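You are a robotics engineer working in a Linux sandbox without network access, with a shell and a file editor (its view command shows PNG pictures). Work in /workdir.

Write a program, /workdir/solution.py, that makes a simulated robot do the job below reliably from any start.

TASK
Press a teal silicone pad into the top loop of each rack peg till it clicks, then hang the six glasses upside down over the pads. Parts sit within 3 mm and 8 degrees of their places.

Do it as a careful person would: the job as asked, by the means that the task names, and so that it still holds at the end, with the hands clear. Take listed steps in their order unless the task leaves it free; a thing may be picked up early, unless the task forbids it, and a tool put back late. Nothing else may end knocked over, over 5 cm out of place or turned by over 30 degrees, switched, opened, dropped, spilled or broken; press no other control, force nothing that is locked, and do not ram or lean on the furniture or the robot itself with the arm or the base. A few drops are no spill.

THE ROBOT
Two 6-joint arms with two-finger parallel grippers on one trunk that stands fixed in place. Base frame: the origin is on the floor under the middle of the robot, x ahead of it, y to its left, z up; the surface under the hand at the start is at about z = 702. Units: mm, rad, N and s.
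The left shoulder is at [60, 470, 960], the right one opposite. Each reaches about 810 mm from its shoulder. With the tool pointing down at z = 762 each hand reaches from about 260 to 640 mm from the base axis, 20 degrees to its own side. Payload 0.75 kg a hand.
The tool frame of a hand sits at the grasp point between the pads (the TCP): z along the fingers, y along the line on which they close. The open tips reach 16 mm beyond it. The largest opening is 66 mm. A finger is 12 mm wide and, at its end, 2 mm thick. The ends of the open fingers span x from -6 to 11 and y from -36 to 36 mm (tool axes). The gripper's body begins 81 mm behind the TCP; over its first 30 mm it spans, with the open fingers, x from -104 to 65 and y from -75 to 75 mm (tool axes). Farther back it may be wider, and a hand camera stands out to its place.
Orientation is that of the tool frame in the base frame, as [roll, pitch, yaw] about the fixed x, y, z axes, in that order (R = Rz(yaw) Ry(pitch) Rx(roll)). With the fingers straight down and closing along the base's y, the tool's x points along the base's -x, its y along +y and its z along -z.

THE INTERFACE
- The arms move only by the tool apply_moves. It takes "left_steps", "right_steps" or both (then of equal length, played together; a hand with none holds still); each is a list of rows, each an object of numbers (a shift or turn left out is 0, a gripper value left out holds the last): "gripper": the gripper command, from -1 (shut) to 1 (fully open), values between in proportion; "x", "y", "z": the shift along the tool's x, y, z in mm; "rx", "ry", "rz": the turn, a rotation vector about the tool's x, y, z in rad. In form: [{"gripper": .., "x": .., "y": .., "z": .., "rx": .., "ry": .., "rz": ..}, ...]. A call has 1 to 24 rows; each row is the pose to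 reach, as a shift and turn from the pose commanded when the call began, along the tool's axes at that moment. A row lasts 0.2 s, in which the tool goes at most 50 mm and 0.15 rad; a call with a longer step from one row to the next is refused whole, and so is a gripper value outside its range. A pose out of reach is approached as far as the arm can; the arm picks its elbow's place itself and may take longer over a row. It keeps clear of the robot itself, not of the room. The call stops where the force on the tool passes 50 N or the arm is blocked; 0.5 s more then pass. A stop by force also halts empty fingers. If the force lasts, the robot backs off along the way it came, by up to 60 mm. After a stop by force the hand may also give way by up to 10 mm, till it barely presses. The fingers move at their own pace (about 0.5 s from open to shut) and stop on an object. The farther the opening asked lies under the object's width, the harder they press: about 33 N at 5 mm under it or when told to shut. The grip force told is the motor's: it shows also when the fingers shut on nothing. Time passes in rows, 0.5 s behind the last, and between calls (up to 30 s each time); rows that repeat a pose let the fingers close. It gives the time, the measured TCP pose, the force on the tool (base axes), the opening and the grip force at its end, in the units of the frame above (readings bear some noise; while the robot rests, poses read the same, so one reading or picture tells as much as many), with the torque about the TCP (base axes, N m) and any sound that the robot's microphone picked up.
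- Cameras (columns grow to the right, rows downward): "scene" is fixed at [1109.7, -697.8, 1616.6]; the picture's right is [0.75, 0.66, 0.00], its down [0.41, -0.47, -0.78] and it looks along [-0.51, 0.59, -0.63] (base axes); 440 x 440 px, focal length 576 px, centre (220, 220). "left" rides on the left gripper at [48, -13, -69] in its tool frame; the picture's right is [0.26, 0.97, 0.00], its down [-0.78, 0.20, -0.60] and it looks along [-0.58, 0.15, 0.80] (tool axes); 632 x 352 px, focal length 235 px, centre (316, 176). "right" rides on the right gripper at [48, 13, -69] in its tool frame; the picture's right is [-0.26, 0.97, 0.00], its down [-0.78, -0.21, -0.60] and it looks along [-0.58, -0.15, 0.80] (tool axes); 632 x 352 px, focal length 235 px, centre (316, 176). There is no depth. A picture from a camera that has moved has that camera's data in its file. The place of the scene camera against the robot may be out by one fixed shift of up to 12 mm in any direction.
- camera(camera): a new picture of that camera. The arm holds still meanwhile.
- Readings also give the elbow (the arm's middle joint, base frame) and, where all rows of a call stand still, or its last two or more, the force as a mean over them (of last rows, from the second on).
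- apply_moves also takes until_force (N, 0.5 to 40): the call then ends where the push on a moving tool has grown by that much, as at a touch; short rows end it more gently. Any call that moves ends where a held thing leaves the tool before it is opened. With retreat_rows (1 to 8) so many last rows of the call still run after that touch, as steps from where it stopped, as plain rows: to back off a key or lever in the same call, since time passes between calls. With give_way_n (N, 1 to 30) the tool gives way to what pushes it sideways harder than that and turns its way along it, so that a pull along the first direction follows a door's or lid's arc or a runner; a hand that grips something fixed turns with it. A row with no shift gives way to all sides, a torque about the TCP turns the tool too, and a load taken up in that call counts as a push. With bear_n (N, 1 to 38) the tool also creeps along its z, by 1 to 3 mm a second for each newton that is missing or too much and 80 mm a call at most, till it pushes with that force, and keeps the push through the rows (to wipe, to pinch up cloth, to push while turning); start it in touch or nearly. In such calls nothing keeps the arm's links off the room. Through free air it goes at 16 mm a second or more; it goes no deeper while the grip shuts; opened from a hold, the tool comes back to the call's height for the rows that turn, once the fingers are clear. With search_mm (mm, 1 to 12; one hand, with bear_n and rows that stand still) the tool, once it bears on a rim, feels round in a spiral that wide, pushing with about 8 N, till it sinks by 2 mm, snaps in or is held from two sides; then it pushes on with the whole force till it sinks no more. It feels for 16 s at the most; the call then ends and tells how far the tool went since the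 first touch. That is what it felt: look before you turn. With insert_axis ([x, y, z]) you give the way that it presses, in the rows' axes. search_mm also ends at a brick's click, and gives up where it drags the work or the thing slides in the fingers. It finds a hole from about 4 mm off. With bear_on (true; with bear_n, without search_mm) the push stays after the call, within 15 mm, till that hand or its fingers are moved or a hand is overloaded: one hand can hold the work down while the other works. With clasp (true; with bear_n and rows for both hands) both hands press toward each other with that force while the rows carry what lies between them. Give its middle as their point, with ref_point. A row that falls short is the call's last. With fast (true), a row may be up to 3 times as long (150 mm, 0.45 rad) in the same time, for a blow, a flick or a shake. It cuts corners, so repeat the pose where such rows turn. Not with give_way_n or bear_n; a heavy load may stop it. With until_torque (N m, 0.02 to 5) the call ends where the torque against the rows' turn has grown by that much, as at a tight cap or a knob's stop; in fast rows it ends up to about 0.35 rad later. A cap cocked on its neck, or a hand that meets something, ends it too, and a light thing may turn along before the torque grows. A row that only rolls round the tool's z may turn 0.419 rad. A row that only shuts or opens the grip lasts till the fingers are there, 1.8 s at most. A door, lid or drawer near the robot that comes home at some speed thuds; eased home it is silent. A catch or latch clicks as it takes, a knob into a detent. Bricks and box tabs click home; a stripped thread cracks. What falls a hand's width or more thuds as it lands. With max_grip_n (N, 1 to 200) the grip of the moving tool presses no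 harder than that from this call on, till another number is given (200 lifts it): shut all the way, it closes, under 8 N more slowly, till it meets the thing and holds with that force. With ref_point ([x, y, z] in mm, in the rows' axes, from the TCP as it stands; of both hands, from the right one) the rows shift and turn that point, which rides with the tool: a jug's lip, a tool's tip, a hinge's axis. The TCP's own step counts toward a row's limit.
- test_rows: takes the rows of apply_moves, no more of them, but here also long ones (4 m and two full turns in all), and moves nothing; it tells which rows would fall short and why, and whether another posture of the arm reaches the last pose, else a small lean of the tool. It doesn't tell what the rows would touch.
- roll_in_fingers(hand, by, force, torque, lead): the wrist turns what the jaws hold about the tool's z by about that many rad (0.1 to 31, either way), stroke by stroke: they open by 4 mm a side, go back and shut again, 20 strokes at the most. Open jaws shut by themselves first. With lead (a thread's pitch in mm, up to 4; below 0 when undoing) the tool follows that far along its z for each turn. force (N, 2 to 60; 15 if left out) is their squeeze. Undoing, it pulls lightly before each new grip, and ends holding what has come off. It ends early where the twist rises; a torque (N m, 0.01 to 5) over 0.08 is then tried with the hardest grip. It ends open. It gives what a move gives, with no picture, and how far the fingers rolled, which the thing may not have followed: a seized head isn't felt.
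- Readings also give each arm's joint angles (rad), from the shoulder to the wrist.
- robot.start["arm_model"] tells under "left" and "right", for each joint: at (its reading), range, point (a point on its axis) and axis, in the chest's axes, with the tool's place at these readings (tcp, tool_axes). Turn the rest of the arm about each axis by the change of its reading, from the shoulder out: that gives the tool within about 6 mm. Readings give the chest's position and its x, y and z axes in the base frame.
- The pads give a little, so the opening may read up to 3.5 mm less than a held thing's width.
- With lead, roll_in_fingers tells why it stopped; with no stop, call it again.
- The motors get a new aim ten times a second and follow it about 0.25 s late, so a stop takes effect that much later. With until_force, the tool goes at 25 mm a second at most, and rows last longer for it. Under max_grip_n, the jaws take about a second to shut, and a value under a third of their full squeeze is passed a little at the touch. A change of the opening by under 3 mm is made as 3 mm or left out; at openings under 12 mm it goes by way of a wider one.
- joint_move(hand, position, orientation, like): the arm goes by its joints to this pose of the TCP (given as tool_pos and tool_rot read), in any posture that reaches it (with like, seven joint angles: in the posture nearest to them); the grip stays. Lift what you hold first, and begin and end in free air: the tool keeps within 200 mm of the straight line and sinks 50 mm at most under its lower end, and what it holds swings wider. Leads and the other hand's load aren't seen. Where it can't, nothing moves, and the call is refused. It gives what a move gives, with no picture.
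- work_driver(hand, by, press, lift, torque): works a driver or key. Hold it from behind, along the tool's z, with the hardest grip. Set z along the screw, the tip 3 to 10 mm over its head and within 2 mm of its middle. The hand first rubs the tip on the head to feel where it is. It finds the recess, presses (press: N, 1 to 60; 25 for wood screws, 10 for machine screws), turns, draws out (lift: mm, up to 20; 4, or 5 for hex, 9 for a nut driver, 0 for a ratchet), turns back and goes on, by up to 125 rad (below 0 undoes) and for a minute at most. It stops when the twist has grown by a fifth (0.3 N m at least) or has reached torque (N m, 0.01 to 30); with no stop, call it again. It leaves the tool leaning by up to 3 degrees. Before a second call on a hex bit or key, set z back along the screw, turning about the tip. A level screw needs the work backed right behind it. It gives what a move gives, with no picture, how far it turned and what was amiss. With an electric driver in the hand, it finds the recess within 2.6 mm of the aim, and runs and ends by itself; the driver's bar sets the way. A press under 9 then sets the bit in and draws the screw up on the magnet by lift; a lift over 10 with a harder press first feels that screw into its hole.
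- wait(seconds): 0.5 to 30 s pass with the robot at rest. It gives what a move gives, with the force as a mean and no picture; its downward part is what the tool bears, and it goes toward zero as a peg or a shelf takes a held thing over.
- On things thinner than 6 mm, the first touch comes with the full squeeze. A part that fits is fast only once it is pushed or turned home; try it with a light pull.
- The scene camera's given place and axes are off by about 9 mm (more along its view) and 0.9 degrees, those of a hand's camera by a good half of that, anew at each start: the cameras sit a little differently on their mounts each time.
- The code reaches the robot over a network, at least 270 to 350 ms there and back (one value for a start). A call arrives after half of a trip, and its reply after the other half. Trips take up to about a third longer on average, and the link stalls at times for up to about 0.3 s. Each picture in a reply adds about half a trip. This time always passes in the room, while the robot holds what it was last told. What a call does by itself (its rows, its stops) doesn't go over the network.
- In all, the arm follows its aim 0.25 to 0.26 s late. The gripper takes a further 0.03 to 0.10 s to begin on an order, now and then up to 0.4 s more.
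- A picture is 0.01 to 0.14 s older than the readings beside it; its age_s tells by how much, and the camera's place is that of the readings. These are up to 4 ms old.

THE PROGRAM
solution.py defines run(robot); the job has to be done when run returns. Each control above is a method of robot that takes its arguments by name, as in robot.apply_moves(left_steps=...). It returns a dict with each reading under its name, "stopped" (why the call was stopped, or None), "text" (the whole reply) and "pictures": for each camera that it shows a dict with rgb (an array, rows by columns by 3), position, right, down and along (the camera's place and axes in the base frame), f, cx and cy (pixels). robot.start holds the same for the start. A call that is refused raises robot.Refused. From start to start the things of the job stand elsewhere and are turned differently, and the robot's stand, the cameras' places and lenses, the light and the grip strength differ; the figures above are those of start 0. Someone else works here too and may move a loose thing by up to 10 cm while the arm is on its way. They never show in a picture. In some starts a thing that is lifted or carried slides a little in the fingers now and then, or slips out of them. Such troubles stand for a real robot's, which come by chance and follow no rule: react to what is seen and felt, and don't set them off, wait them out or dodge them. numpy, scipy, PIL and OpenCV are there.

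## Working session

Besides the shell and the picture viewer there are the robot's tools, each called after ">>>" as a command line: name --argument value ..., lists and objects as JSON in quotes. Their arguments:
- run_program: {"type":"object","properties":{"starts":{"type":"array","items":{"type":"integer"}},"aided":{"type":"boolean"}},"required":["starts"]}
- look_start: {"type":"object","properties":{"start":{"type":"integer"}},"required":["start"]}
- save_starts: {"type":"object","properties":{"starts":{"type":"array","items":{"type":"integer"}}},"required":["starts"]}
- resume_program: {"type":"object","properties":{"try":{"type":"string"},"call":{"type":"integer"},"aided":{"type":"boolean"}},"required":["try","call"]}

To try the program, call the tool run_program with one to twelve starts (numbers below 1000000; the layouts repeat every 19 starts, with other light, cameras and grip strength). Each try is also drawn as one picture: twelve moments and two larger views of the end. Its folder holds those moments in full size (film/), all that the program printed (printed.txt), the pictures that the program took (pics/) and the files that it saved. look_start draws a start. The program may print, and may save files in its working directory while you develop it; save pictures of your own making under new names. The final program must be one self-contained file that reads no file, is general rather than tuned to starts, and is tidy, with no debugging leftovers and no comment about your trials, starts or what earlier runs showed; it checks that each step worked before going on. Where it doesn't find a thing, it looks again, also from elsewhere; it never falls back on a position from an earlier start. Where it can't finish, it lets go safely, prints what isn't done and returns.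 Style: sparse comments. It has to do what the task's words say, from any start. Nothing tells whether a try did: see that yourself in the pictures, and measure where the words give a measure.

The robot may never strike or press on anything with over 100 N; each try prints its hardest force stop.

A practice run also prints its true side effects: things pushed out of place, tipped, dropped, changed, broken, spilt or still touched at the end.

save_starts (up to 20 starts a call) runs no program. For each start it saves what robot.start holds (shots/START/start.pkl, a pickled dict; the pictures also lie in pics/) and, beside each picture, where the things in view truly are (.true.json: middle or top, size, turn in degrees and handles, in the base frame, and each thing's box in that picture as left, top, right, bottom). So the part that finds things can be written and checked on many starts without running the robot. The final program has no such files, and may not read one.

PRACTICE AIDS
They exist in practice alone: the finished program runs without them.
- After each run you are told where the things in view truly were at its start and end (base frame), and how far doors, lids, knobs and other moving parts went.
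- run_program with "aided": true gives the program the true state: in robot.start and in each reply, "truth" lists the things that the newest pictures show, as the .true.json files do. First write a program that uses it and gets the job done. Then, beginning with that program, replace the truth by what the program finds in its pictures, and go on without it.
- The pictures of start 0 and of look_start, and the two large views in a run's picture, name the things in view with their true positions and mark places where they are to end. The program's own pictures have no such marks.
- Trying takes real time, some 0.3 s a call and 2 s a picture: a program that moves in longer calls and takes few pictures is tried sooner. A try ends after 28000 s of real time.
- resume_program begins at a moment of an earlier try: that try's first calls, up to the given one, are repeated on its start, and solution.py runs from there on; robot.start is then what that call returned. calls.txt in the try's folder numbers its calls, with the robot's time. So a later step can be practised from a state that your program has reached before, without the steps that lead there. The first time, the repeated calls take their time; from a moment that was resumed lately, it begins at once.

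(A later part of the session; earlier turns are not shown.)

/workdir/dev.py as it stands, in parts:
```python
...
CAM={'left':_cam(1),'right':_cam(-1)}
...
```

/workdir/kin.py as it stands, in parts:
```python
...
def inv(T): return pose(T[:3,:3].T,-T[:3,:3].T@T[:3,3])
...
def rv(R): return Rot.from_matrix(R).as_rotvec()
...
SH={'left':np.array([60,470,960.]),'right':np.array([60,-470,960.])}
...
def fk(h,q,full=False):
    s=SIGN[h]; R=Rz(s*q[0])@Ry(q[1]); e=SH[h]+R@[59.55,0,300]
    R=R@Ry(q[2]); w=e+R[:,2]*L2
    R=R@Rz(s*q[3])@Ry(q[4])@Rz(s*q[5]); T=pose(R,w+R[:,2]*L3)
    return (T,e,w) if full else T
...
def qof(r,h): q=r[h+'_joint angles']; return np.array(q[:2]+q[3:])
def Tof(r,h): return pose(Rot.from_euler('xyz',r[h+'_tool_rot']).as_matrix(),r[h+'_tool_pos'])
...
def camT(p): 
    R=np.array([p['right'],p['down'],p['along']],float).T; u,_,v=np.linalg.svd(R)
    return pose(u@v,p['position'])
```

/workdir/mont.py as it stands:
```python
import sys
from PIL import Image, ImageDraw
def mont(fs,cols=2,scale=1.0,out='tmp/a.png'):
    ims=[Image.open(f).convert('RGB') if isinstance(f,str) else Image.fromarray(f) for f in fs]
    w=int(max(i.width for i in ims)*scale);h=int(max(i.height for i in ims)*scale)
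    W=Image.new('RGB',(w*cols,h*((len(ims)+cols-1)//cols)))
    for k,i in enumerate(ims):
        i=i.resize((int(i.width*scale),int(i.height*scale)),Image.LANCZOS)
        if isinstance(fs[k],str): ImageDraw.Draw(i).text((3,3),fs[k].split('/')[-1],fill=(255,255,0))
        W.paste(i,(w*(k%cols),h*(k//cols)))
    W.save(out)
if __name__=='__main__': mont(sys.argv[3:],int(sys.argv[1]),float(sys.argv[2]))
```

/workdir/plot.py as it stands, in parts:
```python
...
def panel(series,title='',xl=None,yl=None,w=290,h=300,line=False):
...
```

```bash
cd /workdir && cat fing.py rack.py star.py
```

```text
from dev import *
import cv2,glob,sys
from scipy.optimize import least_squares
from scipy import ndimage as ndi
from mont import mont
F=235.2; CXY=np.array([315.5,175.5])
def pix(c): return c[...,:2]/np.maximum(c[...,2:],1)*F+CXY
def proj(C,X): return pix(app(inv(C),X))
def sample(img,uv): return ndi.map_coordinates(img,[uv[...,1],uv[...,0]],order=1,mode='nearest')
def twist(d): return pose(rm(d[:3]),d[3:6])
G0=dict(xa=9.92,xb=.12,t=1.97,dx1=.203,dy1=.437,dx3=-.362,dy3=0.101,w0=0)
def edges(w,g):
    X=[];Tn=[]
    for s in (-1,1):
        y=w/2+g['w0']
        for a,d,ts in (((g['xa'],y+g['t'],16),(-g['dx1'],-g['dy1'],1),-np.linspace(2,26,12)),((g['xa'],y,16),(g['xb']-g['xa'],0,0),np.linspace(.15,.85,6)),((g['xb'],y,16),(g['dx3'],g['dy3'],-1),np.linspace(2,56,18))):
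            X.append((np.array(a)+np.outer(ts,d))*[1,s,1]); Tn.append(np.tile(unit(d)*[1,s,1]*-s,(len(ts),1)))
    return np.vstack(X),np.vstack(Tn)
def normals(C,X,Tn):
    uv=proj(C,X); t=proj(C,X+Tn*.5)-uv; t/=np.linalg.norm(t,axis=1)[:,None]+1e-9
    return uv,t[:,::-1]*[1,-1]
def grey(rgb): return rgb.astype(np.float32).mean(2)
def coarse(ims,ws,C0,g):
    rng=np.random.default_rng(0); mu=np.zeros(6); sd0=np.array([.012]*3+[5,5,6.]); cov=np.diag(sd0**2)
    E=[edges(w,g) for w in ws]; N=[normals(C0,*e)[1] for e in E]
    for sg in (14,10,7,5,3.5,2.5,2):
        d=rng.multivariate_normal(mu,cov,1500); R=C0[:3,:3]@Rot.from_rotvec(d[:,:3]).as_matrix(); p=app(C0,d[:,3:]); sc=0
        for im,(X,Tn),n in zip(ims,E,N):
            L=ndi.gaussian_filter(np.log(np.minimum(im,110)+15),sg*.6); uv=pix((X[None]-p[:,None])@R)
            sc=sc+np.clip(sample(L,uv+n*sg)-sample(L,uv-n*sg),-.1,.6).mean(1)
        top=d[np.argsort(-sc)[:100]]; mu=top.mean(0); cov=np.cov(top.T)*1.5
    return C0@twist(mu)
def match(im,C,X,Tn,rng):
    uv,n=normals(C,X,Tn); s=np.arange(-rng-3,rng+3.01,.5); t=n[:,::-1]*[1,-1]
    pr=np.mean([sample(im,(uv+a*t)[:,None]+s[None,:,None]*n[:,None]) for a in (-1.5,-.5,.5,1.5)],0)
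    r=ndi.gaussian_filter1d(pr,2,axis=1,order=1,mode='nearest'); j=np.argmax(r[:,6:-6]/(pr[:,3:-9]+15),1)+6; i=np.arange(len(j))
    for _ in range(3): j=np.clip(j+(r[i,j+1]>r[i,j]).astype(int)-(r[i,j-1]>r[i,j]),2,len(s)-3)
    a,b,c=r[i,j-1],r[i,j],r[i,j+1]; ok=(b>1.2)&(b>=a)&(b>c)&(uv[:,1]<346)
    d=s[j]+.25*(a-c)/np.minimum(a-2*b+c,-1e-6)
    return ok,(uv+d[:,None]*n)[ok],n[ok]
def res(C,w,g,m): return ((proj(C,edges(w,g)[0][m[0]])-m[1])*m[2]).sum(1)
SD=np.array([.009]*3+[4,4,5.])
def fit(ims,ws,h,g):
    C=coarse(ims,ws,CAM[h],g); E=inv(CAM[h])@C; x=np.r_[rv(E[:3,:3]),E[:3,3]]
    for rng in (8,4,2):
        ms=[match(im,C,*edges(w,g),rng) for im,w in zip(ims,ws)]
        s=least_squares(lambda x:np.concatenate([res(CAM[h]@twist(x),w,g,m) for w,m in zip(ws,ms)]+[x/SD*.3]),x,loss='soft_l1',f_scale=rng/6); x=s.x; C=CAM[h]@twist(x)
    return x,ms,np.median(np.abs(s.fun))
def draw(rgb,C,X,k=2):
    im=cv2.resize((255*(rgb/255.)**.6).astype(np.uint8),None,fx=k,fy=k,interpolation=cv2.INTER_CUBIC)
    for u in proj(C,X): cv2.circle(im,tuple(np.round(((u+.5)*k-.5)*16).astype(int).clip(-99999,99999).tolist()),20,(255,0,0),-1,cv2.LINE_AA,4)
    return im
if __name__=='__main__':
    V=[]; g=dict(G0)
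    for f in sorted(glob.glob('runs/008*/log.pkl')):
        L=pickle.load(open(f,'rb'))
        for h in SH:
            l=[e for e in L if e[0]=='finger' and e[1]==h][:3]
            V.append([f,h,[e[2]['pictures'][h]['rgb'] for e in l],[e[3][h+'_width'] for e in l]])
    keys=list(g); n=len(keys)
    for it in range(3):
        R=[fit([grey(i) for i in v[2]],v[3],v[1],g) for v in V]
        def allres(x):
            q=dict(zip(keys,x[:n])); o=[]
            for i,(v,r) in enumerate(zip(V,R)):
                d=x[n+6*i:n+6*i+6]; o+=[res(CAM[v[1]]@twist(d),w,q,m) for w,m in zip(v[3],r[1])]+[d/SD*.2]
            return np.concatenate(o)
        s=least_squares(allres,np.concatenate([[g[k] for k in keys]]+[r[0] for r in R]),loss='soft_l1',f_scale=.4,max_nfev=20); g=dict(zip(keys,s.x[:n]))
        print({k:round(float(v),3) for k,v in g.items()},np.median(np.abs(s.fun)))
    for i,(v,r) in enumerate(zip(V,R)): print(v[0][9:17],v[1],v[3],s.x[n+6*i:n+6*i+3]/D,s.x[n+6*i+3:n+6*i+6],[int(m[0].sum()) for m in r[1]],round(r[2],2))
    mont([draw(V[i][2][k],CAM[V[i][1]]@twist(s.x[n+6*i:n+6*i+6]),edges(V[i][3][k],g)[0]) for i,k in ((0,0),(1,1),(2,2),(3,0))],2,.65)
from fing import *
import time
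RP=dict(W=14.87,fx=37.9,fz=32.2,kx=55.35,kz=164.9,a=8.06,sl=-2.85,rx=25.3,rz=29.1,gx=82,gy=127.6,gr=30,gz=6.7,h0=128.2,h1=122.3,hz=197,y0=-8.3,P=93.3,b0=224.2,bw=64,x0=0)
def model(p=RP):
    L=[]
    def wire(P,r):
        P=np.array(P,float); t=np.diff(P,axis=0); L.append(np.c_[(P[1:]+P[:-1])/2,t/np.linalg.norm(t,axis=1)[:,None],np.full(len(t),r)])
    for s in (-1,1):
        d=np.array([s*np.cos(p['sl']*D),0,np.sin(p['sl']*D)]); Y=np.array([0,p['W'],0])
        for g in (-1,0,1):
            k=np.array([s*p['kx']+p['x0'],p['y0']+g*p['P'],p['kz']]); f=np.array([s*p['fx']+p['x0'],k[1],p['fz']])
            for w in (-Y,Y): wire(np.linspace(f+w,k+w,11),1.25); wire(np.linspace(k+w,k+w+d*p['a'],3),1.25)
            t=np.linspace(0,np.pi,11)[:,None]; wire(k+d*p['a']+1.012*(Y*np.cos(t)+d*p['W']*np.sin(t)),1.25)
        wire(np.linspace((s*p['rx'],-100,p['rz']),(s*p['rx'],100,p['rz']),17),1.6)
        wire(np.linspace((-45,s*p['gy'],p['gz']),(45,s*p['gy'],p['gz']),7),3)
        t=np.linspace(0,np.pi/2,6)
        for g in (-1,1): wire(np.c_[g*(p['gx']-p['gr']+p['gr']*np.cos(t)),s*(p['gy']-p['gr']+p['gr']*np.sin(t)),0*t+p['gz']],3)
        wire(np.linspace((0,s*p['h0'],30),(0,s*p['h1'],185),11),3.7)
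        wire(np.linspace((0,s*70,p['hz']),(0,s*110,p['hz']),5),3.7)
    y=np.linspace(-50,50,11); wire(np.c_[0*y,y,p['hz']+(p['b0']-p['hz'])*np.cos(np.pi/2*y/p['bw'])],3.7)
    return np.vstack(L)
M=model()
def gold(rgb):
    im=rgb.astype(np.float32); s=im[::4,::4]; med=np.median(s[s.sum(2)>120],0); im*=med.mean()/med; r,g,b=im.transpose(2,0,1)
    return np.clip(((r+g)/2-b-.5*np.abs(r*.85-g))/(im.mean(2)+30),-.05,.5)
def sample(img,uv):
    return cv2.remap(img,np.ascontiguousarray(uv,np.float32).reshape(len(uv),-1,2),None,cv2.INTER_LINEAR,borderMode=cv2.BORDER_REPLICATE).reshape(uv.shape[:-1])
def ridge(G,C,M,rng):
    uv,n=normals(C,M[:,:3],M[:,3:6]); c=app(inv(C),M[:,:3]); z=c[:,2]
    side=np.linalg.norm(np.cross(c,M[:,3:6]@C[:3,:3]),axis=1)/np.linalg.norm(c,axis=1)
    i=np.where((z>30)&(np.abs(uv-CXY)<CXY-3).all(1)&(side>.2))[0]
    if len(i)==0: return i,uv[i],n[i],z[i],0
    uv,n=uv[i],n[i]; w=np.hypot(np.minimum(M[i,6]*F/z[i],12)*.9,.8); t=n[:,::-1]*[1,-1]
    s=np.linspace(-1,1,41)*(rng+w*.3)[:,None]; k=np.linspace(-3,3,13); ker=(1-k*k)*np.exp(-k*k/2); ker=(ker-ker.mean())*.2
    o=s[:,:,None]+w[:,None,None]*k; q=uv[:,None,None]+o[...,None]*n[:,None,None]
    r=np.mean([sample(G,q+a*t[:,None,None])@ker for a in (-1.2,0,1.2)],0)
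    pk=(r[:,1:-1]>=r[:,:-2])&(r[:,1:-1]>r[:,2:])&(r[:,1:-1]>.025)
    j=np.argmax(pk*r[:,1:-1]*np.exp(-np.linspace(-1,1,39)**2),1)+1; a=np.arange(len(j)); ok=pk[a,j-1]
    d=s[a,j]+.5*(s[:,1]-s[:,0])*(r[a,j-1]-r[a,j+1])/np.minimum(r[a,j-1]-2*r[a,j]+r[a,j+1],-1e-9)
    return i[ok],(uv+d[:,None]*n)[ok],n[ok],1/np.hypot(1,w*.4)[ok],len(i)
def rres(C,M,m): return ((proj(C,M[m[0],:3])-m[1])*m[2]).sum(1)*m[3]
def rcoarse(G,C0,sd,M):
    rng=np.random.default_rng(0); mu=np.zeros(6); cov=np.diag(sd**2); g=np.clip(G-.03,0,.2); X=M[::2,:3]
    for sg in (6,4.5,3.5,2.7,2,2,1.5):
        B=cv2.GaussianBlur(g,(0,0),sg); B=B-cv2.GaussianBlur(g,(0,0),sg*3); B[[0,-1]]=0; B[:,[0,-1]]=0
        d=rng.multivariate_normal(mu,cov,1500); R=C0[:3,:3]@Rot.from_rotvec(d[:,:3]).as_matrix(); p=app(C0,d[:,3:])
        sc=sample(np.clip(B,-.1/sg,.1/sg),pix((X[None]-p[:,None])@R)).sum(1)
        top=d[np.argsort(-sc)[:60]]; mu=top.mean(0); cov=np.cov(top.T)*1.3
    return C0@twist(top[0])
def refine(G,C,M,C0=None,sd=None,ranges=(6,4,2.5,2)):
    if C0 is None: C0=C; sd=np.array([.05]*3+[15.]*3)
    E=inv(C0)@C; x=np.r_[rv(E[:3,:3]),E[:3,3]]
    for rng in ranges:
        m=ridge(G,C,M,rng)
        s=least_squares(lambda x:np.r_[rres(C0@twist(x),M,m),x/sd*.4],x,loss='cauchy',f_scale=rng/4,x_scale=sd,ftol=1e-4); x=s.x; C=C0@twist(x)
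    return C,m,int((np.abs(s.fun[:-6])<.6).sum())
def track(rgb,C0,sd,M=M):
    G=gold(rgb); return refine(G,rcoarse(G,C0,sd,M),M,C0,sd)
def truerack(start):
    rk=things(start,'glass rack')[0]; return pose(Rz((rk['yaw']+90)*D),(*rk['centre'][:2],rk['foot_top_z'][0])),rk['size'][0]/262
if __name__=='__main__':
    out=[]; bad=[]
    for f in sorted(glob.glob('runs/008*/log.pkl')):
        L=pickle.load(open(f,'rb')); RK,k=truerack(L[-1][2]); Mk=M*[k,k,k,1,1,1,1]
        for h in SH:
            l=[e for e in L if e[0]=='finger' and e[1]==h][:3]
            HE=CAM[h]@twist(fit([grey(e[2]['pictures'][h]['rgb']) for e in l],[e[3][h+'_width'] for e in l],h,G0)[0]); V=[]; t0=time.time()
            for e in L:
                if e[0]=='finger' or e[1]!=h: continue
                T=Tof(e[3],h); rgb=e[2]['pictures'][h]['rgb']; C,m,n=track(rgb,inv(RK)@T@HE,np.array([.04]*3+[8.]*3),Mk)
                V.append(dict(q=ik(h,T),qc=e[0][1],T=T,C=RK@C,n=n,nv=m[4],m=m))
                if n<110: bad.append(draw(rgb,C,Mk[:,:3]))
            print(f[9:16],h,k,[v['n'] for v in V],round((time.time()-t0)/len(V),2)); out.append(dict(f=f,h=h,HE=HE,RK=RK,k=k,V=V))
    pickle.dump(out,open('tmp/cal.pkl','wb'))
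    if bad: mont(bad[::max(1,len(bad)//9)][:9],3,.45)
from fing import *
HE1={'left':CAM['left']@twist(np.r_[np.array([-.189,.431,.006])*D,-.147,-1.7,-3.226]),'right':CAM['right']@twist(np.r_[np.array([.152,-.048,-.183])*D,-1.705,-1.642,-3.897])}
def star(rgb,r,box=None):
    im=cv2.GaussianBlur(np.log(grey(rgb)+20),(0,0),.6); gx=cv2.Scharr(im,-1,1,0)/32; gy=cv2.Scharr(im,-1,0,1)/32
    m=gx*gx+gy*gy+.015**2; a=(gx*gx-gy*gy)/m; b=2*gx*gy/m
    y,x=np.mgrid[-r:r+1,-r:r+1].astype(np.float32); q=x*x+y*y; w=((q>9)&(q<=r*r))/np.sqrt(q+30); w/=w.sum(); q+=1e-6
    S=-cv2.filter2D(a,-1,w*(x*x-y*y)/q)-cv2.filter2D(b,-1,w*2*x*y/q)
    S[:,:230]=0;S[:,400:]=0;S[190:]=0
    v,u=np.unravel_index(S.argmax(),S.shape)
    return np.array([u,v],float),S.max(),S
if __name__=='__main__':
    out=[]
    for f in ['runs/011_start1/pics/017_right.png','runs/012_start1/pics/032_right.png','runs/012_start1/pics/048_right.png','runs/015_start1/pics/100_right.png']:
        rgb=cv2.imread(f)[...,::-1].copy(); uv,s,S=star(rgb,35); print(uv,s)
        C=HE1['right']; d=C[:3,:3]@np.r_[(uv-CXY)/F,1]
        X=[]
        for z in (13,):
            c=C[:3,3]+d*(z-C[2,3])/d[2]; print(c); t=np.linspace(0,6.283,60)
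            X+=[c[None],c+np.c_[31*np.cos(t),31*np.sin(t),0*t],c+np.c_[34*np.cos(t),34*np.sin(t),0*t+7]]
        out.append(draw(rgb,C,np.vstack(X),4)[0:900,800:1750])
    mont(out[1:3],2,.85)
```

View /workdir/start0/pics/000_scene.png

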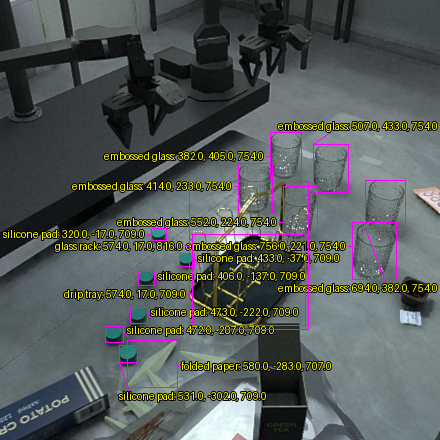

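```bash
cd /workdir && cat mont.py zoom.py tru.py tab.py plot.py solution.py; ls runs; python tab.py
```

```text
import sys
from PIL import Image, ImageDraw
def mont(fs,cols=2,scale=1.0,out='tmp/a.png'):
    ims=[Image.open(f).convert('RGB') if isinstance(f,str) else Image.fromarray(f) for f in fs]
    w=int(max(i.width for i in ims)*scale);h=int(max(i.height for i in ims)*scale)
    W=Image.new('RGB',(w*cols,h*((len(ims)+cols-1)//cols)))
    for k,i in enumerate(ims):
        i=i.resize((int(i.width*scale),int(i.height*scale)),Image.LANCZOS)
        if isinstance(fs[k],str): ImageDraw.Draw(i).text((3,3),fs[k].split('/')[-1],fill=(255,255,0))
        W.paste(i,(w*(k%cols),h*(k//cols)))
    W.save(out)
if __name__=='__main__': mont(sys.argv[3:],int(sys.argv[1]),float(sys.argv[2]))
import sys,numpy as np
from PIL import Image, ImageDraw
def zoom(f,box,k,out,gamma=0.8,grid=20):
    im=Image.open(f).convert('RGB') if isinstance(f,str) else Image.fromarray(f)
    im=im.crop(box); im=im.resize((im.width*k,im.height*k),Image.BICUBIC)
    im=Image.fromarray((255*(np.asarray(im)/255.)**gamma).astype(np.uint8))
    d=ImageDraw.Draw(im)
    if grid:
      for x in range(-(-box[0]//grid)*grid,box[2],grid): d.text(((x-box[0])*k+2,0),str(x),fill=(255,0,255)); d.line([((x-box[0])*k,0),((x-box[0])*k,16)],fill=(255,0,255))
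      for y in range(-(-box[1]//grid)*grid,box[3],grid): d.text((0,(y-box[1])*k+2),str(y),fill=(255,0,255)); d.line([(0,(y-box[1])*k),(16,(y-box[1])*k)],fill=(255,0,255))
    im.save(out)
if __name__=='__main__': zoom(sys.argv[1],tuple(map(int,sys.argv[2:6])),int(sys.argv[6]),sys.argv[7])
import json,pickle,numpy as np
def truth(s):
    T={}
    for c in ['scene','left','right']:
        for t in json.load(open(f'/workdir/shots/{s}/pics/000_{c}.true.json'))['things']: T[(t['name'],tuple(t['centre']))]=t
    return {k:[t for t in T.values() if n in t['name']] for k,n in dict(rack='glass rack',glass='embossed',pad='silicone').items()}
def start(s): return pickle.load(open(f'/workdir/shots/{s}/start.pkl','rb'))
import json,pickle
for s in range(19):
    d=pickle.load(open(f'shots/{s}/start.pkl','rb'))
    T={}
    for c in ['scene','left','right']:
        for t in json.load(open(f'shots/{s}/pics/000_{c}.true.json'))['things']:
            T[(t['name'],tuple(t['centre']))]=t
    print('==',s,d['left_tool_pos'],d['right_tool_pos'],d['pictures']['scene']['position'],d['pictures']['scene']['f'],d['pictures']['left']['f'],d['pictures']['right']['f'], d['arm_model']['left']['point'][1])
    for n in ['glass rack','drip tray','embossed glass','silicone pad']:
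        L=[t for t in T.values() if t['name']==n]
        if L: print(" ",n,L[0]['size'],L[0]['foot_top_z'],[ [int(x) for x in t['centre'][:2]]+([t['yaw']] if 'ra' in n else [])+([t['tilt']] if t['tilt'] else []) for t in L])
    print('  other',[(t['name'],[int(x) for x in t['centre']]) for t in T.values() if t['name'] not in ['glass rack','drip tray','embossed glass','silicone pad']])
import cv2,numpy as np
COL=[(200,0,0),(0,150,0),(0,0,220),(200,130,0),(160,0,160),(0,160,160),(0,0,0),(120,120,120)]
def panel(series,title='',xl=None,yl=None,w=290,h=300,line=False):
    im=np.full((h,w,3),255,np.uint8); X=np.concatenate([s[0] for s in series]); Y=np.concatenate([s[1] for s in series])
    xl=xl or (X.min(),X.max()+1e-9); yl=yl or (Y.min(),Y.max()+1e-9)
    f=lambda x,y:(int(np.clip(8+(x-xl[0])/(xl[1]-xl[0])*(w-16),-9,9999)),int(np.clip(h-8-(y-yl[0])/(yl[1]-yl[0])*(h-30),-9,9999)))
    cv2.line(im,f(xl[0],0),f(xl[1],0),(180,)*3); cv2.line(im,f(0,yl[0]),f(0,yl[1]),(180,)*3); cv2.rectangle(im,f(xl[0],yl[0]),f(xl[1],yl[1]),(0,0,0))
    for i,(x,y) in enumerate(series):
        for a,b in zip(x,y): cv2.circle(im,f(a,b),2,COL[i%8],-1)
        if line: cv2.polylines(im,[np.array([f(a,b) for a,b in zip(x,y)])],False,COL[i%8])
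    cv2.putText(im,'%s x%.3g..%.3g y%.3g..%.3g'%(title,*xl,*yl),(4,14),0,.4,(0,0,0),1,cv2.LINE_AA); return im
import sys,os; sys.path.insert(0,'/workdir')
from dev import *
def run(robot):
    b=Bot(robot); h='right'; out=[]
    b.joint('left',P('left',(380,560,1100),80))
    b.joint(h,P(h,(420,-100,1010),80)); q0=ik(h,b.cmd[h])
    for a in list(range(0,45,3))+list(range(45,-45,-3))+list(range(-45,30,3)):
        b.play(h,[fk(h,q0+a*1e-3*np.array([1,1,-1,1,1,1]))]); out.append((ik(h,b.cmd[h])-q0,ik(h,b.T(h))-q0,b.last['time'],b.q(h)-q0))
    pickle.dump(out,open('hyst.pkl','wb'))
    rng=np.random.default_rng(0); f=open('d.txt','w')
    for amp,n,rep in ((.03,12,1),(.03,12,2),(.015,8,1)):
      for k in range(5):
        q=q0+rng.normal(0,.008,6)
        b.play(h,[fk(h,q+amp*(1-i/n)*(-1)**i*np.array([.4,1,-1,.6,.6,.6])) for i in range(1,n+1) for _ in range(rep)]); print(amp,n,rep,((ik(h,b.T(h))-q)*1000).round(1),file=f)
002_start1
003_start0
004_start0
005_start0
006_start0
008_start0
008_start1
008_start17
008_start2
008_start3
008_start4
009_start1
010_start1
011_start1
012_start1
013_start1
014_start1
015_start1
016_start1
017_start1
018_start1
019_start1
020_start1
020_start2
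== 0 [367.3, 303.3, 1021.4] [345.6, -62.9, 1014.9] [1109.7 -697.8 1616.6] 576.0 235.2 235.2 [60.0, 470.0, 0.0]
  glass rack [262.0, 171.0, 229.0] [701.0, 930.0] [[574, 17, -85.0]]
  drip tray [249.0, 179.0, 15.0] [701.0, 717.0] [[574, 17, -85.0]]
  embossed glass [83.0, 83.0, 104.0] [701.0, 806.0] [[382, 405], [507, 433], [414, 233], [552, 224], [694, 382], [756, 221]]
  silicone pad [34.0, 34.0, 16.0] [701.0, 717.0] [[433, -37], [472, -287], [320, -17], [406, -137], [473, -222], [531, -302]]
  other [('folded paper', [580, -283, 707])]
== 1 [309.8, 171.5, 1077.9] [332.7, -116.5, 975.5] [ 763.  -457.8 1603.8] 441.2 235.2 235.2 [60.0, 470.0, 0.0]
  glass rack [262.0, 171.0, 229.0] [712.0, 941.0] [[546, -65, -91.0]]
  drip tray [249.0, 179.0, 15.0] [712.0, 727.0] [[546, -65, -91.0]]
  embossed glass [83.0, 83.0, 104.0] [712.0, 816.0] [[371, 392], [561, 312], [418, 177], [552, 142], [695, 306], [699, 152]]
  silicone pad [34.0, 34.0, 16.0] [712.0, 728.0] [[366, -76], [368, -395], [212, -242], [454, -246], [386, -332], [396, -205]]
  other [('folded paper', [516, -364, 717]), ('folded paper', [618, -305, 719])]
== 2 [389.9, 317.5, 1027.3] [281.9, -61.3, 1042.5] [ 564.7 -538.7 1452.4] 433.4 235.2 235.2 [60.0, 470.0, 0.0]
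  glass rack [262.0, 171.0, 229.0] [709.0, 938.0] [[521, 138, -72.0]]
  drip tray [249.0, 179.0, 15.0] [709.0, 724.0] [[521, 138, -72.0]]
  embossed glass [83.0, 83.0, 104.0] [709.0, 813.0] [[259, 490], [445, 540], [372, 335], [343, 184], [528, 464], [675, 288]]
  silicone pad [34.0, 34.0, 16.0] [709.0, 725.0] [[417, -72], [513, -118], [334, 44], [454, -173], [593, -56], [540, -197]]
  other []
== 3 [380.9, 171.6, 989.1] [326.5, -134.2, 1037.5] [ 699.4 -474.  1594.2] 425.0 235.2 235.2 [60.0, 470.0, 0.0]
  glass rack [262.0, 171.0, 229.0] [703.0, 932.0] [[560, -97, -82.0]]
  drip tray [249.0, 179.0, 15.0] [703.0, 718.0] [[560, -97, -82.0]]
  embossed glass [83.0, 83.0, 104.0] [703.0, 807.0] [[355, 323], [603, 403], [367, 165], [492, 158], [661, 269], [624, 114]]
  silicone pad [34.0, 34.0, 16.0] [703.0, 719.0] [[382, 63], [562, -302], [264, -343], [495, -355], [421, -299], [405, -118]]
  other []
== 4 [317.6, 156.4, 1029.7] [320.0, -149.7, 1013.5] [ 413.9 -570.2 1655.9] 427.8 235.2 235.2 [60.0, 470.0, 0.0]
  glass rack [262.0, 171.0, 229.0] [698.0, 927.0] [[594, -22, -74.0]]
  drip tray [249.0, 179.0, 15.0] [698.0, 713.0] [[594, -22, -74.0]]
  embossed glass [83.0, 83.0, 104.0] [698.0, 802.0] [[339, 394], [605, 467], [403, 272], [528, 153], [530, 330], [618, 228]]
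  silicone pad [34.0, 34.0, 16.0] [698.0, 714.0] [[541, -408], [449, -84], [425, -298], [454, -168], [658, -192], [582, -270]]
  other []
== 5 [340.4, 243.6, 1081.6] [342.7, -79.7, 1025.8] [ 837.8 -328.5 1600.2] 444.2 235.2 235.2 [60.0, 470.0, 0.0]
  glass rack [262.0, 171.0, 229.0] [708.0, 937.0] [[573, 38, -74.0]]
  drip tray [249.0, 179.0, 15.0] [708.0, 723.0] [[573, 38, -74.0]]
  embossed glass [83.0, 83.0, 104.0] [708.0, 812.0] [[338, 382], [445, 406], [374, 209], [564, 245], [613, 392], [683, 274]]
  silicone pad [34.0, 34.0, 16.0] [708.0, 724.0] [[438, -33], [620, -156], [318, -181], [529, -166], [589, -231], [531, -259]]
  other []
== 6 [359.4, 213.7, 1056.2] [272.5, -94.3, 1069.7] [ 545.5  939.4 1472.5] 466.7 235.2 235.2 [60.0, 470.0, 0.0]
  glass rack [262.0, 171.0, 229.0] [708.0, 937.0] [[609, 81, -80.0]]
  drip tray [249.0, 179.0, 15.0] [708.0, 724.0] [[609, 81, -80.0]]
  embossed glass [83.0, 83.0, 104.0] [708.0, 813.0] [[402, 429], [506, 563], [433, 274], [570, 280], [591, 423], [763, 237]]
  silicone pad [34.0, 34.0, 16.0] [708.0, 724.0] [[488, -210], [448, 93], [393, -197], [583, -144], [457, -7], [553, -226]]
  other []
== 7 [334.0, 706.6, 988.3] [368.7, -196.8, 1032.1] [ 940.  -500.8 1530.7] 422.3 235.2 235.2 [60.0, 470.0, 0.0]
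  glass rack [262.0, 171.0, 229.0] [695.0, 924.0] [[578, -60, -83.0]]
  drip tray [249.0, 179.0, 15.0] [695.0, 710.0] [[578, -60, -83.0]]
  embossed glass [83.0, 83.0, 104.0] [695.0, 799.0] [[473, 445], [676, 390], [382, 210], [612, 133], [651, 253], [533, 236]]
  silicone pad [34.0, 34.0, 16.0] [695.0, 711.0] [[541, -317], [436, -158], [285, -168], [459, -297], [443, -237], [550, -384]]
  other [('folded paper', [591, -360, 701])]
== 8 [264.8, 117.9, 1074.8] [398.4, -191.8, 971.7] [ 746.7  508.6 1682.4] 427.3 235.2 235.2 [60.0, 470.0, 0.0]
  glass rack [262.0, 171.0, 229.0] [708.0, 937.0] [[551, -115, -89.0]]
  drip tray [249.0, 179.0, 15.0] [708.0, 724.0] [[551, -115, -89.0]]
  embossed glass [83.0, 83.0, 104.0] [708.0, 813.0] [[556, 451], [458, 262], [428, 99], [547, 104], [719, 215], [579, 282]]
  silicone pad [34.0, 34.0, 16.0] [708.0, 724.0] [[470, -442], [509, -303], [220, -248], [390, -19], [388, -291], [457, -390]]
  other [('folded paper', [534, -414, 714]), ('folded paper', [628, -343, 714])]
== 9 [346.4, 64.4, 973.4] [309.3, -171.4, 1089.3] [ 772.6 -554.  1617.2] 444.1 235.2 235.2 [60.0, 470.0, 0.0]
  glass rack [262.0, 171.0, 229.0] [712.0, 941.0] [[560, -154, -97.0]]
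  drip tray [249.0, 179.0, 15.0] [712.0, 727.0] [[560, -154, -97.0]]
  embossed glass [83.0, 83.0, 104.0] [712.0, 816.0] [[459, 292], [584, 236], [435, 168], [403, -25], [708, 176], [639, 39]]
  silicone pad [34.0, 34.0, 16.0] [712.0, 728.0] [[406, -121], [400, -209], [198, -437], [461, -389], [387, -373], [374, -303]]
  other []
== 10 [317.6, 272.7, 1089.6] [283.3, -50.9, 1053.4] [ 787.  -534.9 1446. ] 444.2 235.2 235.2 [60.0, 470.0, 0.0]
  glass rack [262.0, 171.0, 229.0] [699.0, 928.0] [[561, 56, -80.0]]
  embossed glass [83.0, 83.0, 104.0] [699.0, 803.0] [[374, 408], [483, 389], [373, 155], [503, 240], [645, 448], [652, 302]]
  silicone pad [34.0, 34.0, 16.0] [699.0, 715.0] [[395, -20], [444, -307], [348, -147], [510, -147], [443, -72], [472, -220]]
  other []
== 11 [341.3, 90.6, 1030.2] [311.4, -168.1, 1082.0] [1514.2  269.  1665.7] 520.3 235.2 235.2 [60.0, 470.0, 0.0]
  glass rack [262.0, 171.0, 229.0] [713.0, 942.0] [[557, -36, -84.0]]
  drip tray [249.0, 179.0, 15.0] [713.0, 728.0] [[557, -36, -84.0]]
  embossed glass [83.0, 83.0, 104.0] [713.0, 817.0] [[374, 344], [484, 480], [411, 224], [538, 189], [731, 272], [628, 191]]
  silicone pad [34.0, 34.0, 16.0] [713.0, 729.0] [[441, -390], [388, -39], [332, -385], [484, -301], [535, -239], [389, -175]]
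  other []
== 12 [333.6, 116.8, 1029.1] [330.1, -125.4, 1052.7] [ 843.2 -468.1 1623.1] 408.7 235.2 235.2 [60.0, 470.0, 0.0]
  glass rack [262.0, 171.0, 229.0] [696.0, 925.0] [[593, 11, -78.0]]
  drip tray [249.0, 179.0, 15.0] [696.0, 711.0] [[593, 11, -78.0]]
  embossed glass [83.0, 83.0, 104.0] [696.0, 800.0] [[375, 415], [510, 428], [401, 299], [557, 191], [520, 316], [758, 328]]
  silicone pad [34.0, 34.0, 16.0] [696.0, 712.0] [[624, -192], [509, -183], [404, -7], [584, -353], [450, -90], [476, -311]]
  other []
== 13 [368.2, 333.7, 1017.6] [349.9, -12.2, 965.6] [1078.2 -209.6 1434.4] 367.7 235.2 235.2 [60.0, 470.0, 0.0]
  glass rack [257.0, 168.0, 224.0] [706.0, 930.0] [[536, 110, -79.0]]
  drip tray [241.0, 175.0, 15.0] [706.0, 721.0] [[536, 110, -79.0]]
  embossed glass [81.0, 81.0, 102.0] [706.0, 808.0] [[332, 488], [673, 448], [351, 362], [348, 231], [572, 375], [683, 254]]
  silicone pad [33.0, 33.0, 16.0] [706.0, 722.0] [[514, -230], [573, -60], [375, -251], [396, 32], [432, -67], [516, -118]]
  other [('folded paper', [574, -187, 711]), ('tea box flap', [572, -287, 784])]
== 14 [305.3, 179.6, 1070.9] [341.2, -87.0, 1002.0] [1114.6 -135.4 1454.3] 452.9 235.2 235.2 [60.0, 470.0, 0.0]
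  glass rack [261.0, 170.0, 228.0] [697.0, 925.0] [[579, 20, -84.0]]
  drip tray [249.0, 179.0, 15.0] [697.0, 712.0] [[579, 20, -84.0]]
  embossed glass [83.0, 83.0, 104.0] [697.0, 801.0] [[410, 402], [528, 443], [444, 263], [564, 204], [653, 365], [725, 223]]
  silicone pad [34.0, 34.0, 16.0] [697.0, 713.0] [[457, -197], [433, 13], [363, -257], [433, 126], [438, -79], [489, -284]]
  other [('folded paper', [587, -280, 702])]
== 15 [386.8, 239.9, 1020.6] [333.5, -113.4, 1016.4] [ 903.7 -112.4 1596.4] 468.6 235.2 235.2 [60.0, 470.0, 0.0]
  glass rack [262.0, 171.0, 229.0] [698.0, 927.0] [[599, -12, -79.0]]
  drip tray [249.0, 179.0, 15.0] [698.0, 713.0] [[599, -12, -79.0]]
  embossed glass [83.0, 83.0, 104.0] [698.0, 802.0] [[374, 353], [483, 402], [394, 201], [548, 200], [626, 347], [653, 201]]
  silicone pad [34.0, 34.0, 16.0] [698.0, 714.0] [[564, -206], [450, -174], [317, -108], [446, -9], [486, -283], [542, -272]]
  other []
== 16 [356.9, 218.1, 998.6] [337.3, -99.3, 984.3] [ 564.4 -522.7 1552.8] 424.1 235.2 235.2 [60.0, 470.0, 0.0]
  glass rack [262.0, 171.0, 229.0] [700.0, 929.0] [[564, 1, -80.0]]
  drip tray [249.0, 179.0, 15.0] [700.0, 715.0] [[564, 1, -80.0]]
  embossed glass [83.0, 83.0, 104.0] [700.0, 804.0] [[355, 384], [493, 338], [374, 166], [509, 201], [676, 366], [711, 215]]
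  silicone pad [34.0, 34.0, 16.0] [700.0, 716.0] [[408, -72], [445, -179], [329, -184], [437, -263], [545, -239], [530, -178]]
  other [('folded paper', [595, -297, 706])]
== 17 [320.6, 148.6, 1022.1] [333.0, -117.3, 1050.4] [ 877.6  770.4 1379.6] 495.1 235.2 235.2 [60.0, 470.0, 0.0]
  glass rack [254.0, 166.0, 222.0] [713.0, 935.0] [[554, 20, -75.0]]
  drip tray [242.0, 175.0, 15.0] [713.0, 728.0] [[554, 20, -75.0]]
  embossed glass [80.0, 80.0, 101.0] [713.0, 814.0] [[369, 39], [344, 448], [403, 315], [509, 199], [706, 352], [718, 195]]
  silicone pad [33.0, 33.0, 16.0] [713.0, 728.0] [[380, -131], [488, -194], [353, -373], [601, -157], [534, -326], [495, -270]]
  other []
== 18 [332.3, 119.6, 994.0] [382.5, -165.1, 967.4] [1227.3  -73.1 1401.5] 366.7 235.2 235.2 [60.0, 470.0, 0.0]
  glass rack [262.0, 171.0, 229.0] [704.0, 933.0] [[558, -45, -86.0]]
  drip tray [249.0, 179.0, 15.0] [704.0, 719.0] [[558, -45, -86.0]]
  embossed glass [83.0, 83.0, 104.0] [704.0, 808.0] [[438, 396], [668, 424], [386, 41], [646, 146], [690, 301], [454, 206]]
  silicone pad [34.0, 34.0, 16.0] [704.0, 720.0] [[397, -367], [418, -186], [225, -350], [498, -321], [412, -70], [510, -228]]
  other [('folded paper', [554, -345, 709]), ('folded paper', [644, -277, 710])]
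```

```bash
cd /workdir && cat shots/0/pics/*scene*.true.json | python -c "
import json,sys
d=json.load(sys.stdin)
print(type(d), d.keys() if isinstance(d,dict) else '')
for t in (d['things'] if isinstance(d,dict) else d):
    if 'rack' in t['name'] or 'tray' in t['name']: print(t)
for k in d:
    if k!='things': print(k,d[k])
print([t for t in d['things'] if 'pad' in t['name']][0]);print([t for t in d['things'] if 'embossed' in t['name']][0])
"
```

```text
<class 'dict'> dict_keys(['time_s', 'things'])
{'name': 'glass rack', 'centre': [574.0, 17.0, 816.0], 'size': [262.0, 171.0, 229.0], 'yaw': -85.0, 'tilt': 0, 'foot_top_z': [701.0, 930.0], 'handles': [[574.0, 17.0, 926.0]], 'box': [189, 181, 308, 329]}
{'name': 'drip tray', 'centre': [574.0, 17.0, 709.0], 'size': [249.0, 179.0, 15.0], 'yaw': -85.0, 'tilt': 0, 'foot_top_z': [701.0, 717.0], 'box': [192, 234, 305, 325]}
time_s 0.0
{'name': 'silicone pad', 'centre': [433.0, -37.0, 709.0], 'size': [34.0, 34.0, 16.0], 'yaw': 77.0, 'tilt': 0, 'foot_top_z': [701.0, 717.0], 'box': [179, 253, 194, 266]}
{'name': 'embossed glass', 'centre': [382.0, 405.0, 754.0], 'size': [83.0, 83.0, 104.0], 'yaw': -75.0, 'tilt': 0, 'foot_top_z': [701.0, 806.0], 'box': [270, 132, 301, 179]}
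```

```bash
cd /workdir && ls runs/008_start1/pics | head -80 | tr '\n' ' '; python mont.py 2 1.0 runs/008_start1/pics/0*_right.png 2>/dev/null; python - <<'E'
import glob
from mont import mont
f=sorted(glob.glob('runs/008_start1/pics/*_right.png'))
print(len(f))
mont([f[5],f[10],f[15],f[20]]+['runs/012_start1/pics/032_right.png','runs/012_start1/pics/048_right.png'],2,1.0)
E
```

```text
000_left.json 000_left.png 000_right.json 000_right.png 000_scene.json 000_scene.png 003_left.json 003_left.png 006_left.json 006_left.png 008_left.json 008_left.png 010_left.json 010_left.png 015_right.json 015_right.png 018_right.json 018_right.png 020_right.json 020_right.png 022_right.json 022_right.png 026_left.json 026_left.png 029_left.json 029_left.png 031_left.json 031_left.png 034_left.json 034_left.png 036_left.json 036_left.png 038_left.json 038_left.png 041_left.json 041_left.png 043_left.json 043_left.png 045_left.json 045_left.png 048_left.json 048_left.png 051_left.json 051_left.png 053_left.json 053_left.png 055_left.json 055_left.png 058_left.json 058_left.png 061_left.json 061_left.png 063_left.json 063_left.png 065_left.json 065_left.png 068_left.json 068_left.png 073_right.json 073_right.png 076_right.json 076_right.png 078_right.json 078_right.png 081_right.json 081_right.png 083_right.json 083_right.png 086_right.json 086_right.png 088_right.json 088_right.png 090_right.json 090_right.png 093_right.json 093_right.png 095_right.json 095_right.png 098_right.json 098_right.png 23
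```

View /workdir/tmp/a.png

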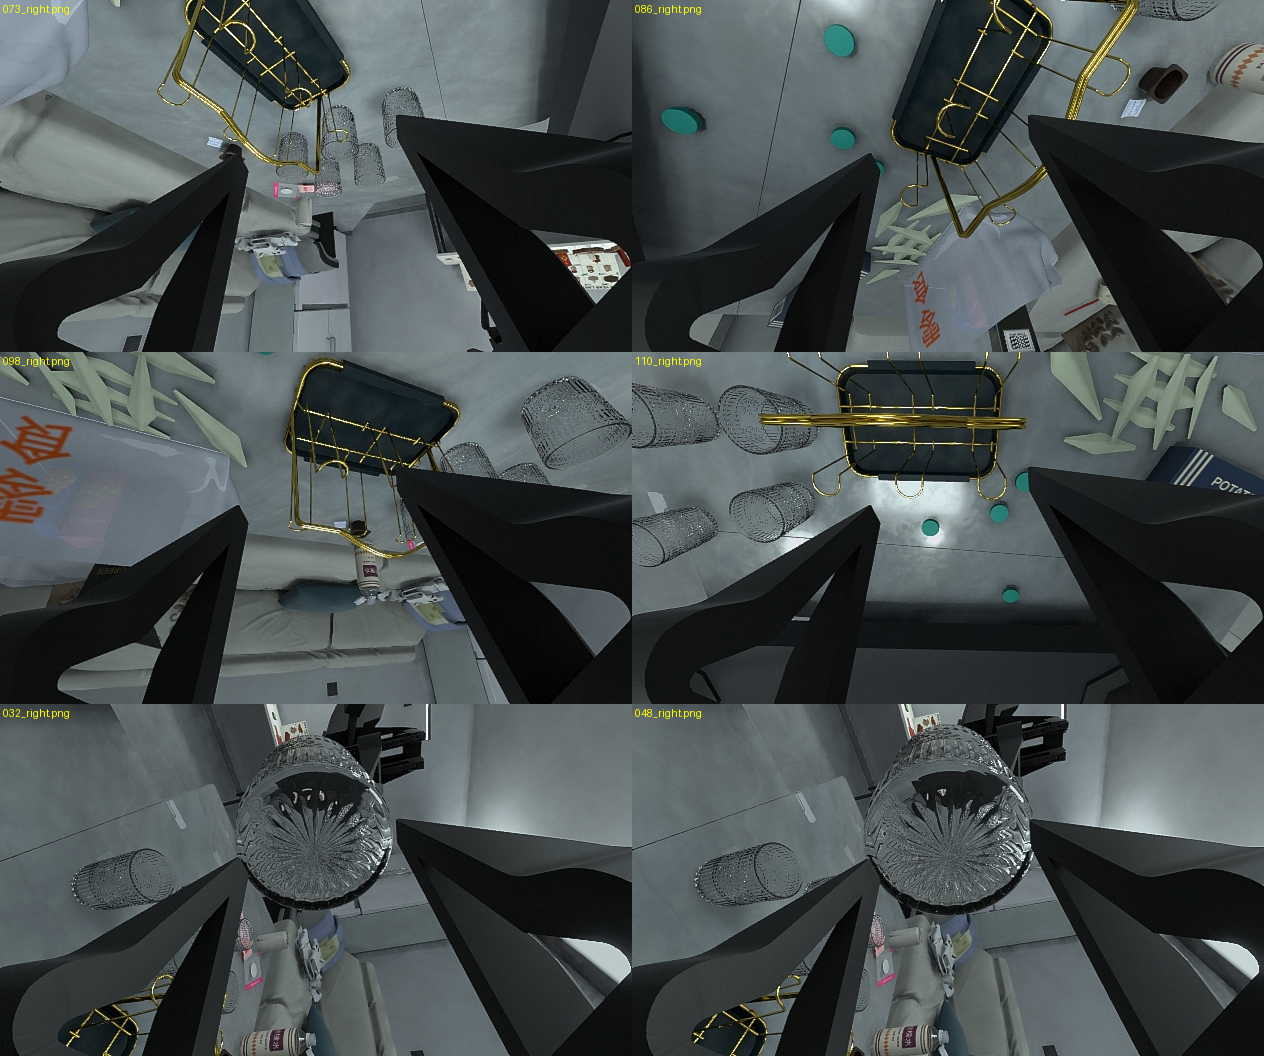

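```bash
cd /workdir && python - <<'E'
from dev import *
from plot import panel
from mont import mont
C=pickle.load(open('tmp/cal.pkl','rb'))
ims=[]
for j in range(6):
    S=[]
    for c in C[:8]:
        V=c['V']; h=c['h']
        e=np.array([np.array(v['qc'])-v['q'] for v in V])*1000
        T=[fk(h,v['q'],True) for v in V]
        x=[np.hypot(*(t[2]-SH[h])[:2]) if j<2 else np.hypot(*(t[0][:3,3]*.4+.6*t[2]-t[1])[:2]) if j==2 else v['q'][j] for t,v in zip(T,V)]
        S.append((np.array(x),e[:,j]))
    ims.append(panel(S,'j%d'%j,yl=(-35,35),w=400,h=300))
for s in (1,2):
    H=pickle.load(open(f'runs/020_start{s}/hyst.pkl','rb'))
    ims.append(panel([(np.arange(len(H)),np.array([(x[0][j]-x[1][j])*1000 for x in H])) for j in range(6)],'hyst',w=400,line=True))
mont(ims,3)
E
```

```text
(no output)
```

View /workdir/tmp/a.png

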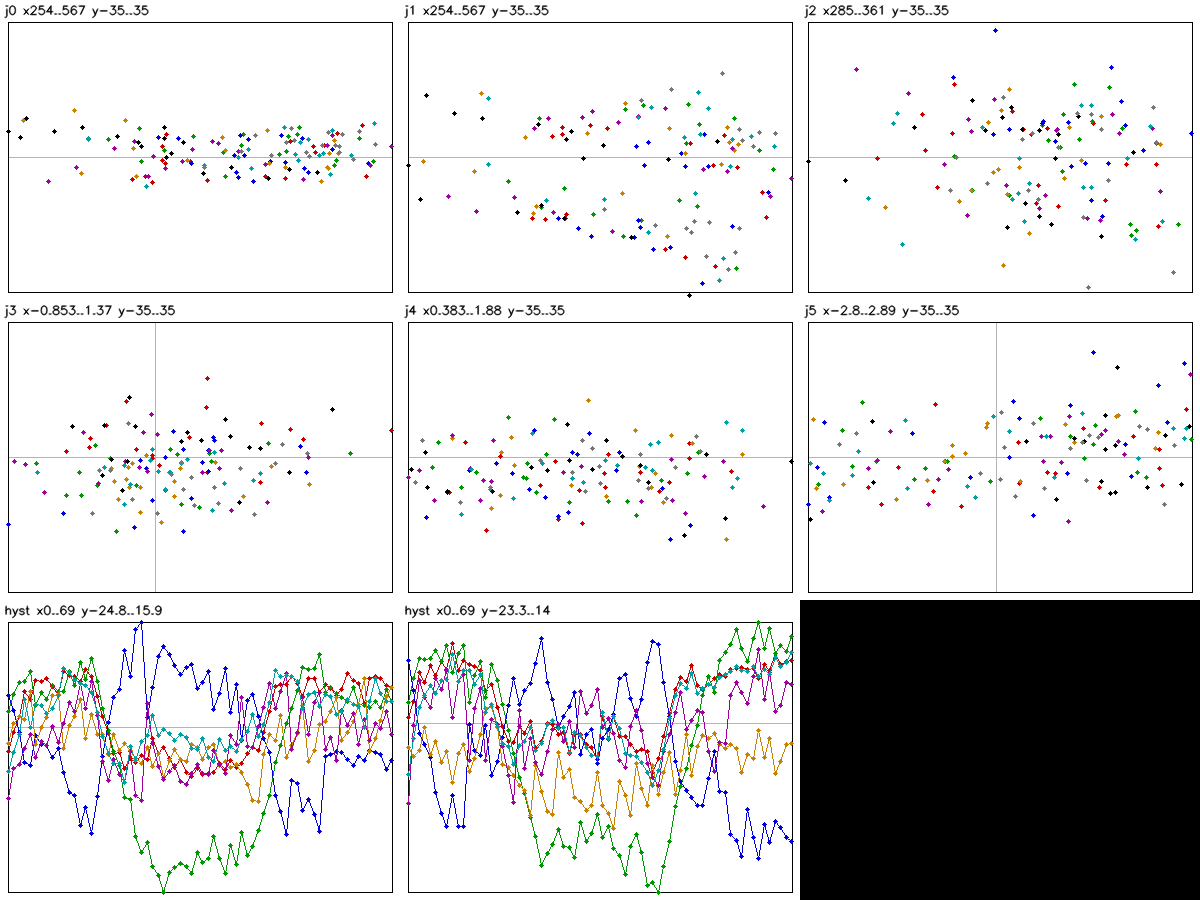

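```bash
cd /workdir && python - <<'E'
from dev import *
from plot import panel
from mont import mont
ims=[]
for s in (1,2):
    H=pickle.load(open(f'runs/020_start{s}/hyst.pkl','rb'))
    ims.append(panel([(np.arange(len(H)),np.array([(x[0][j]-x[3][j])*1000 for x in H])) for j in range(6)],'hyst',w=400,line=True))
    print(np.std([x[1]-x[3] for x in H],0)*1000,np.mean([x[1]-x[3] for x in H],0)*1000)
import glob
E=[];S=[[] for j in range(6)]
for f in sorted(glob.glob('runs/008*/log.pkl'))[:4]:
    L=pickle.load(open(f,'rb'))
    for h in SH:
        l=[e for e in L if e[0]!='finger' and e[1]==h]; o=[];c=[]
        for e in l:
            T=Tof(e[3],h); K=fk(h,qof(e[3],h)); C=camT(e[2]['pictures'][h]); A=inv(K)@C; B=inv(T)@C
            o.append(np.r_[T[:3,3]-K[:3,3],1000*rv(T[:3,:3]@K[:3,:3].T)]); c.append(np.r_[1000*rv(A[:3,:3]@CAM[h][:3,:3].T),1000*rv(B[:3,:3]@CAM[h][:3,:3].T)])
        print(h,np.std(o,0),np.mean(o,0),np.std(c,0))
        for j in range(6):
            S[j].append((np.arange(len(l)) if j!=1 else np.array([np.hypot(*(fk(h,qof(e[3],h),True)[2]-SH[h])[:2]) for e in l]),np.array([(e[0][1][j]-qof(e[3],h)[j])*1000 for e in l])))
print({k:v for k,v in e[3].items() if k not in('text','truth','pictures')}); print({k:v for k,v in e[2]['pictures'][h].items() if k!='rgb'})
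mont(ims+[panel(S[j],'j%d'%j,yl=(-35,35),w=400) for j in range(6)],3)
E
```

```text
[0.575 0.853 1.228 0.885 1.278 0.814] [ 0.119 -0.208  0.768  0.136 -1.259  1.052]
[0.65  0.891 1.328 0.914 1.213 1.08 ] [-0.027 -0.213  0.9    0.133 -1.114  0.807]
left [0.198 0.233 0.431 1.129 1.044 1.114] [ 0.039 -0.093 -0.12   0.148 -0.005  0.773] [2.591 2.861 3.142 2.677 2.5   2.983]
right [0.271 0.309 0.439 1.252 1.138 1.076] [-0.015  0.016  0.099  0.651  0.14  -0.673] [2.986 2.188 2.775 2.942 2.308 2.562]
left [0.231 0.323 0.348 1.255 1.293 1.059] [-0.001 -0.059  0.016 -0.134  0.228  0.791] [3.429 2.765 4.209 3.609 3.074 3.941]
right [0.225 0.321 0.386 1.273 0.927 0.875] [ 0.08   0.05  -0.039  0.387  0.121 -1.023] [2.203 2.058 3.596 2.261 1.917 3.526]
left [0.196 0.273 0.279 0.784 0.917 1.028] [ 0.128  0.084 -0.118 -0.052  0.445  1.516] [2.211 3.432 2.602 2.532 3.378 2.214]
right [0.282 0.207 0.25  0.936 1.172 1.132] [-0.029  0.163 -0.076  0.468  0.562 -0.419] [2.206 1.886 3.396 2.009 1.924 3.04 ]
left [0.258 0.21  0.321 0.929 1.14  0.753] [-0.064 -0.12  -0.126 -0.053  0.685  0.625] [2.33  2.49  3.275 1.954 2.637 3.148]
right [0.255 0.305 0.367 0.973 0.983 0.914] [ 0.085  0.038 -0.152  0.213  0.363 -0.772] [2.836 2.334 2.222 2.671 2.551 1.859]
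{'stopped': None, 'time': 132.8, 'left_tool_pos': [381.8, 558.8, 1097.6], 'left_tool_rot': [-3.126, 0.166, -2.875], 'left_force': [6.7, 1.6, 4.2], 'left_torque': [0.03, 0.12, -0.12], 'left_width': 65.9, 'left_grip_force': 0.1, 'left_joint angles': [-0.281, -0.188, 0.0, 1.663, 0.017, 1.501, -0.016], 'left_elbow': [62.1, 471.1, 1266.2], 'right_tool_pos': [507.3, -27.1, 1032.7], 'right_tool_rot': [-2.22, -0.286, -0.45], 'right_force': [-6.5, -4.7, -1.6], 'right_torque': [0.07, -0.07, -0.1], 'right_width': 65.6, 'right_grip_force': 0.1, 'right_joint angles': [0.737, 0.414, 0.0, 1.365, 0.333, 0.438, -2.332], 'right_elbow': [190.0, -351.9, 1211.1], "right joints allow a turn about the tool's z of": [5.411, -0.698], 'chest position': [0.1, -0.1, 960.0], 'chest axes': [[1.0, 0.0, 0.0], [0.0, 1.0, 0.0], [0.0, 0.0, 1.0]]}
{'position': array([ 513.9,  -98.8, 1076.3]), 'right': array([-0.282, -0.511, -0.812]), 'down': array([-0.956,  0.072,  0.286]), 'along': array([-0.087,  0.857, -0.508]), 'f': 235.2, 'cx': 316.0, 'cy': 176.0, 'age_s': 0.028}
```

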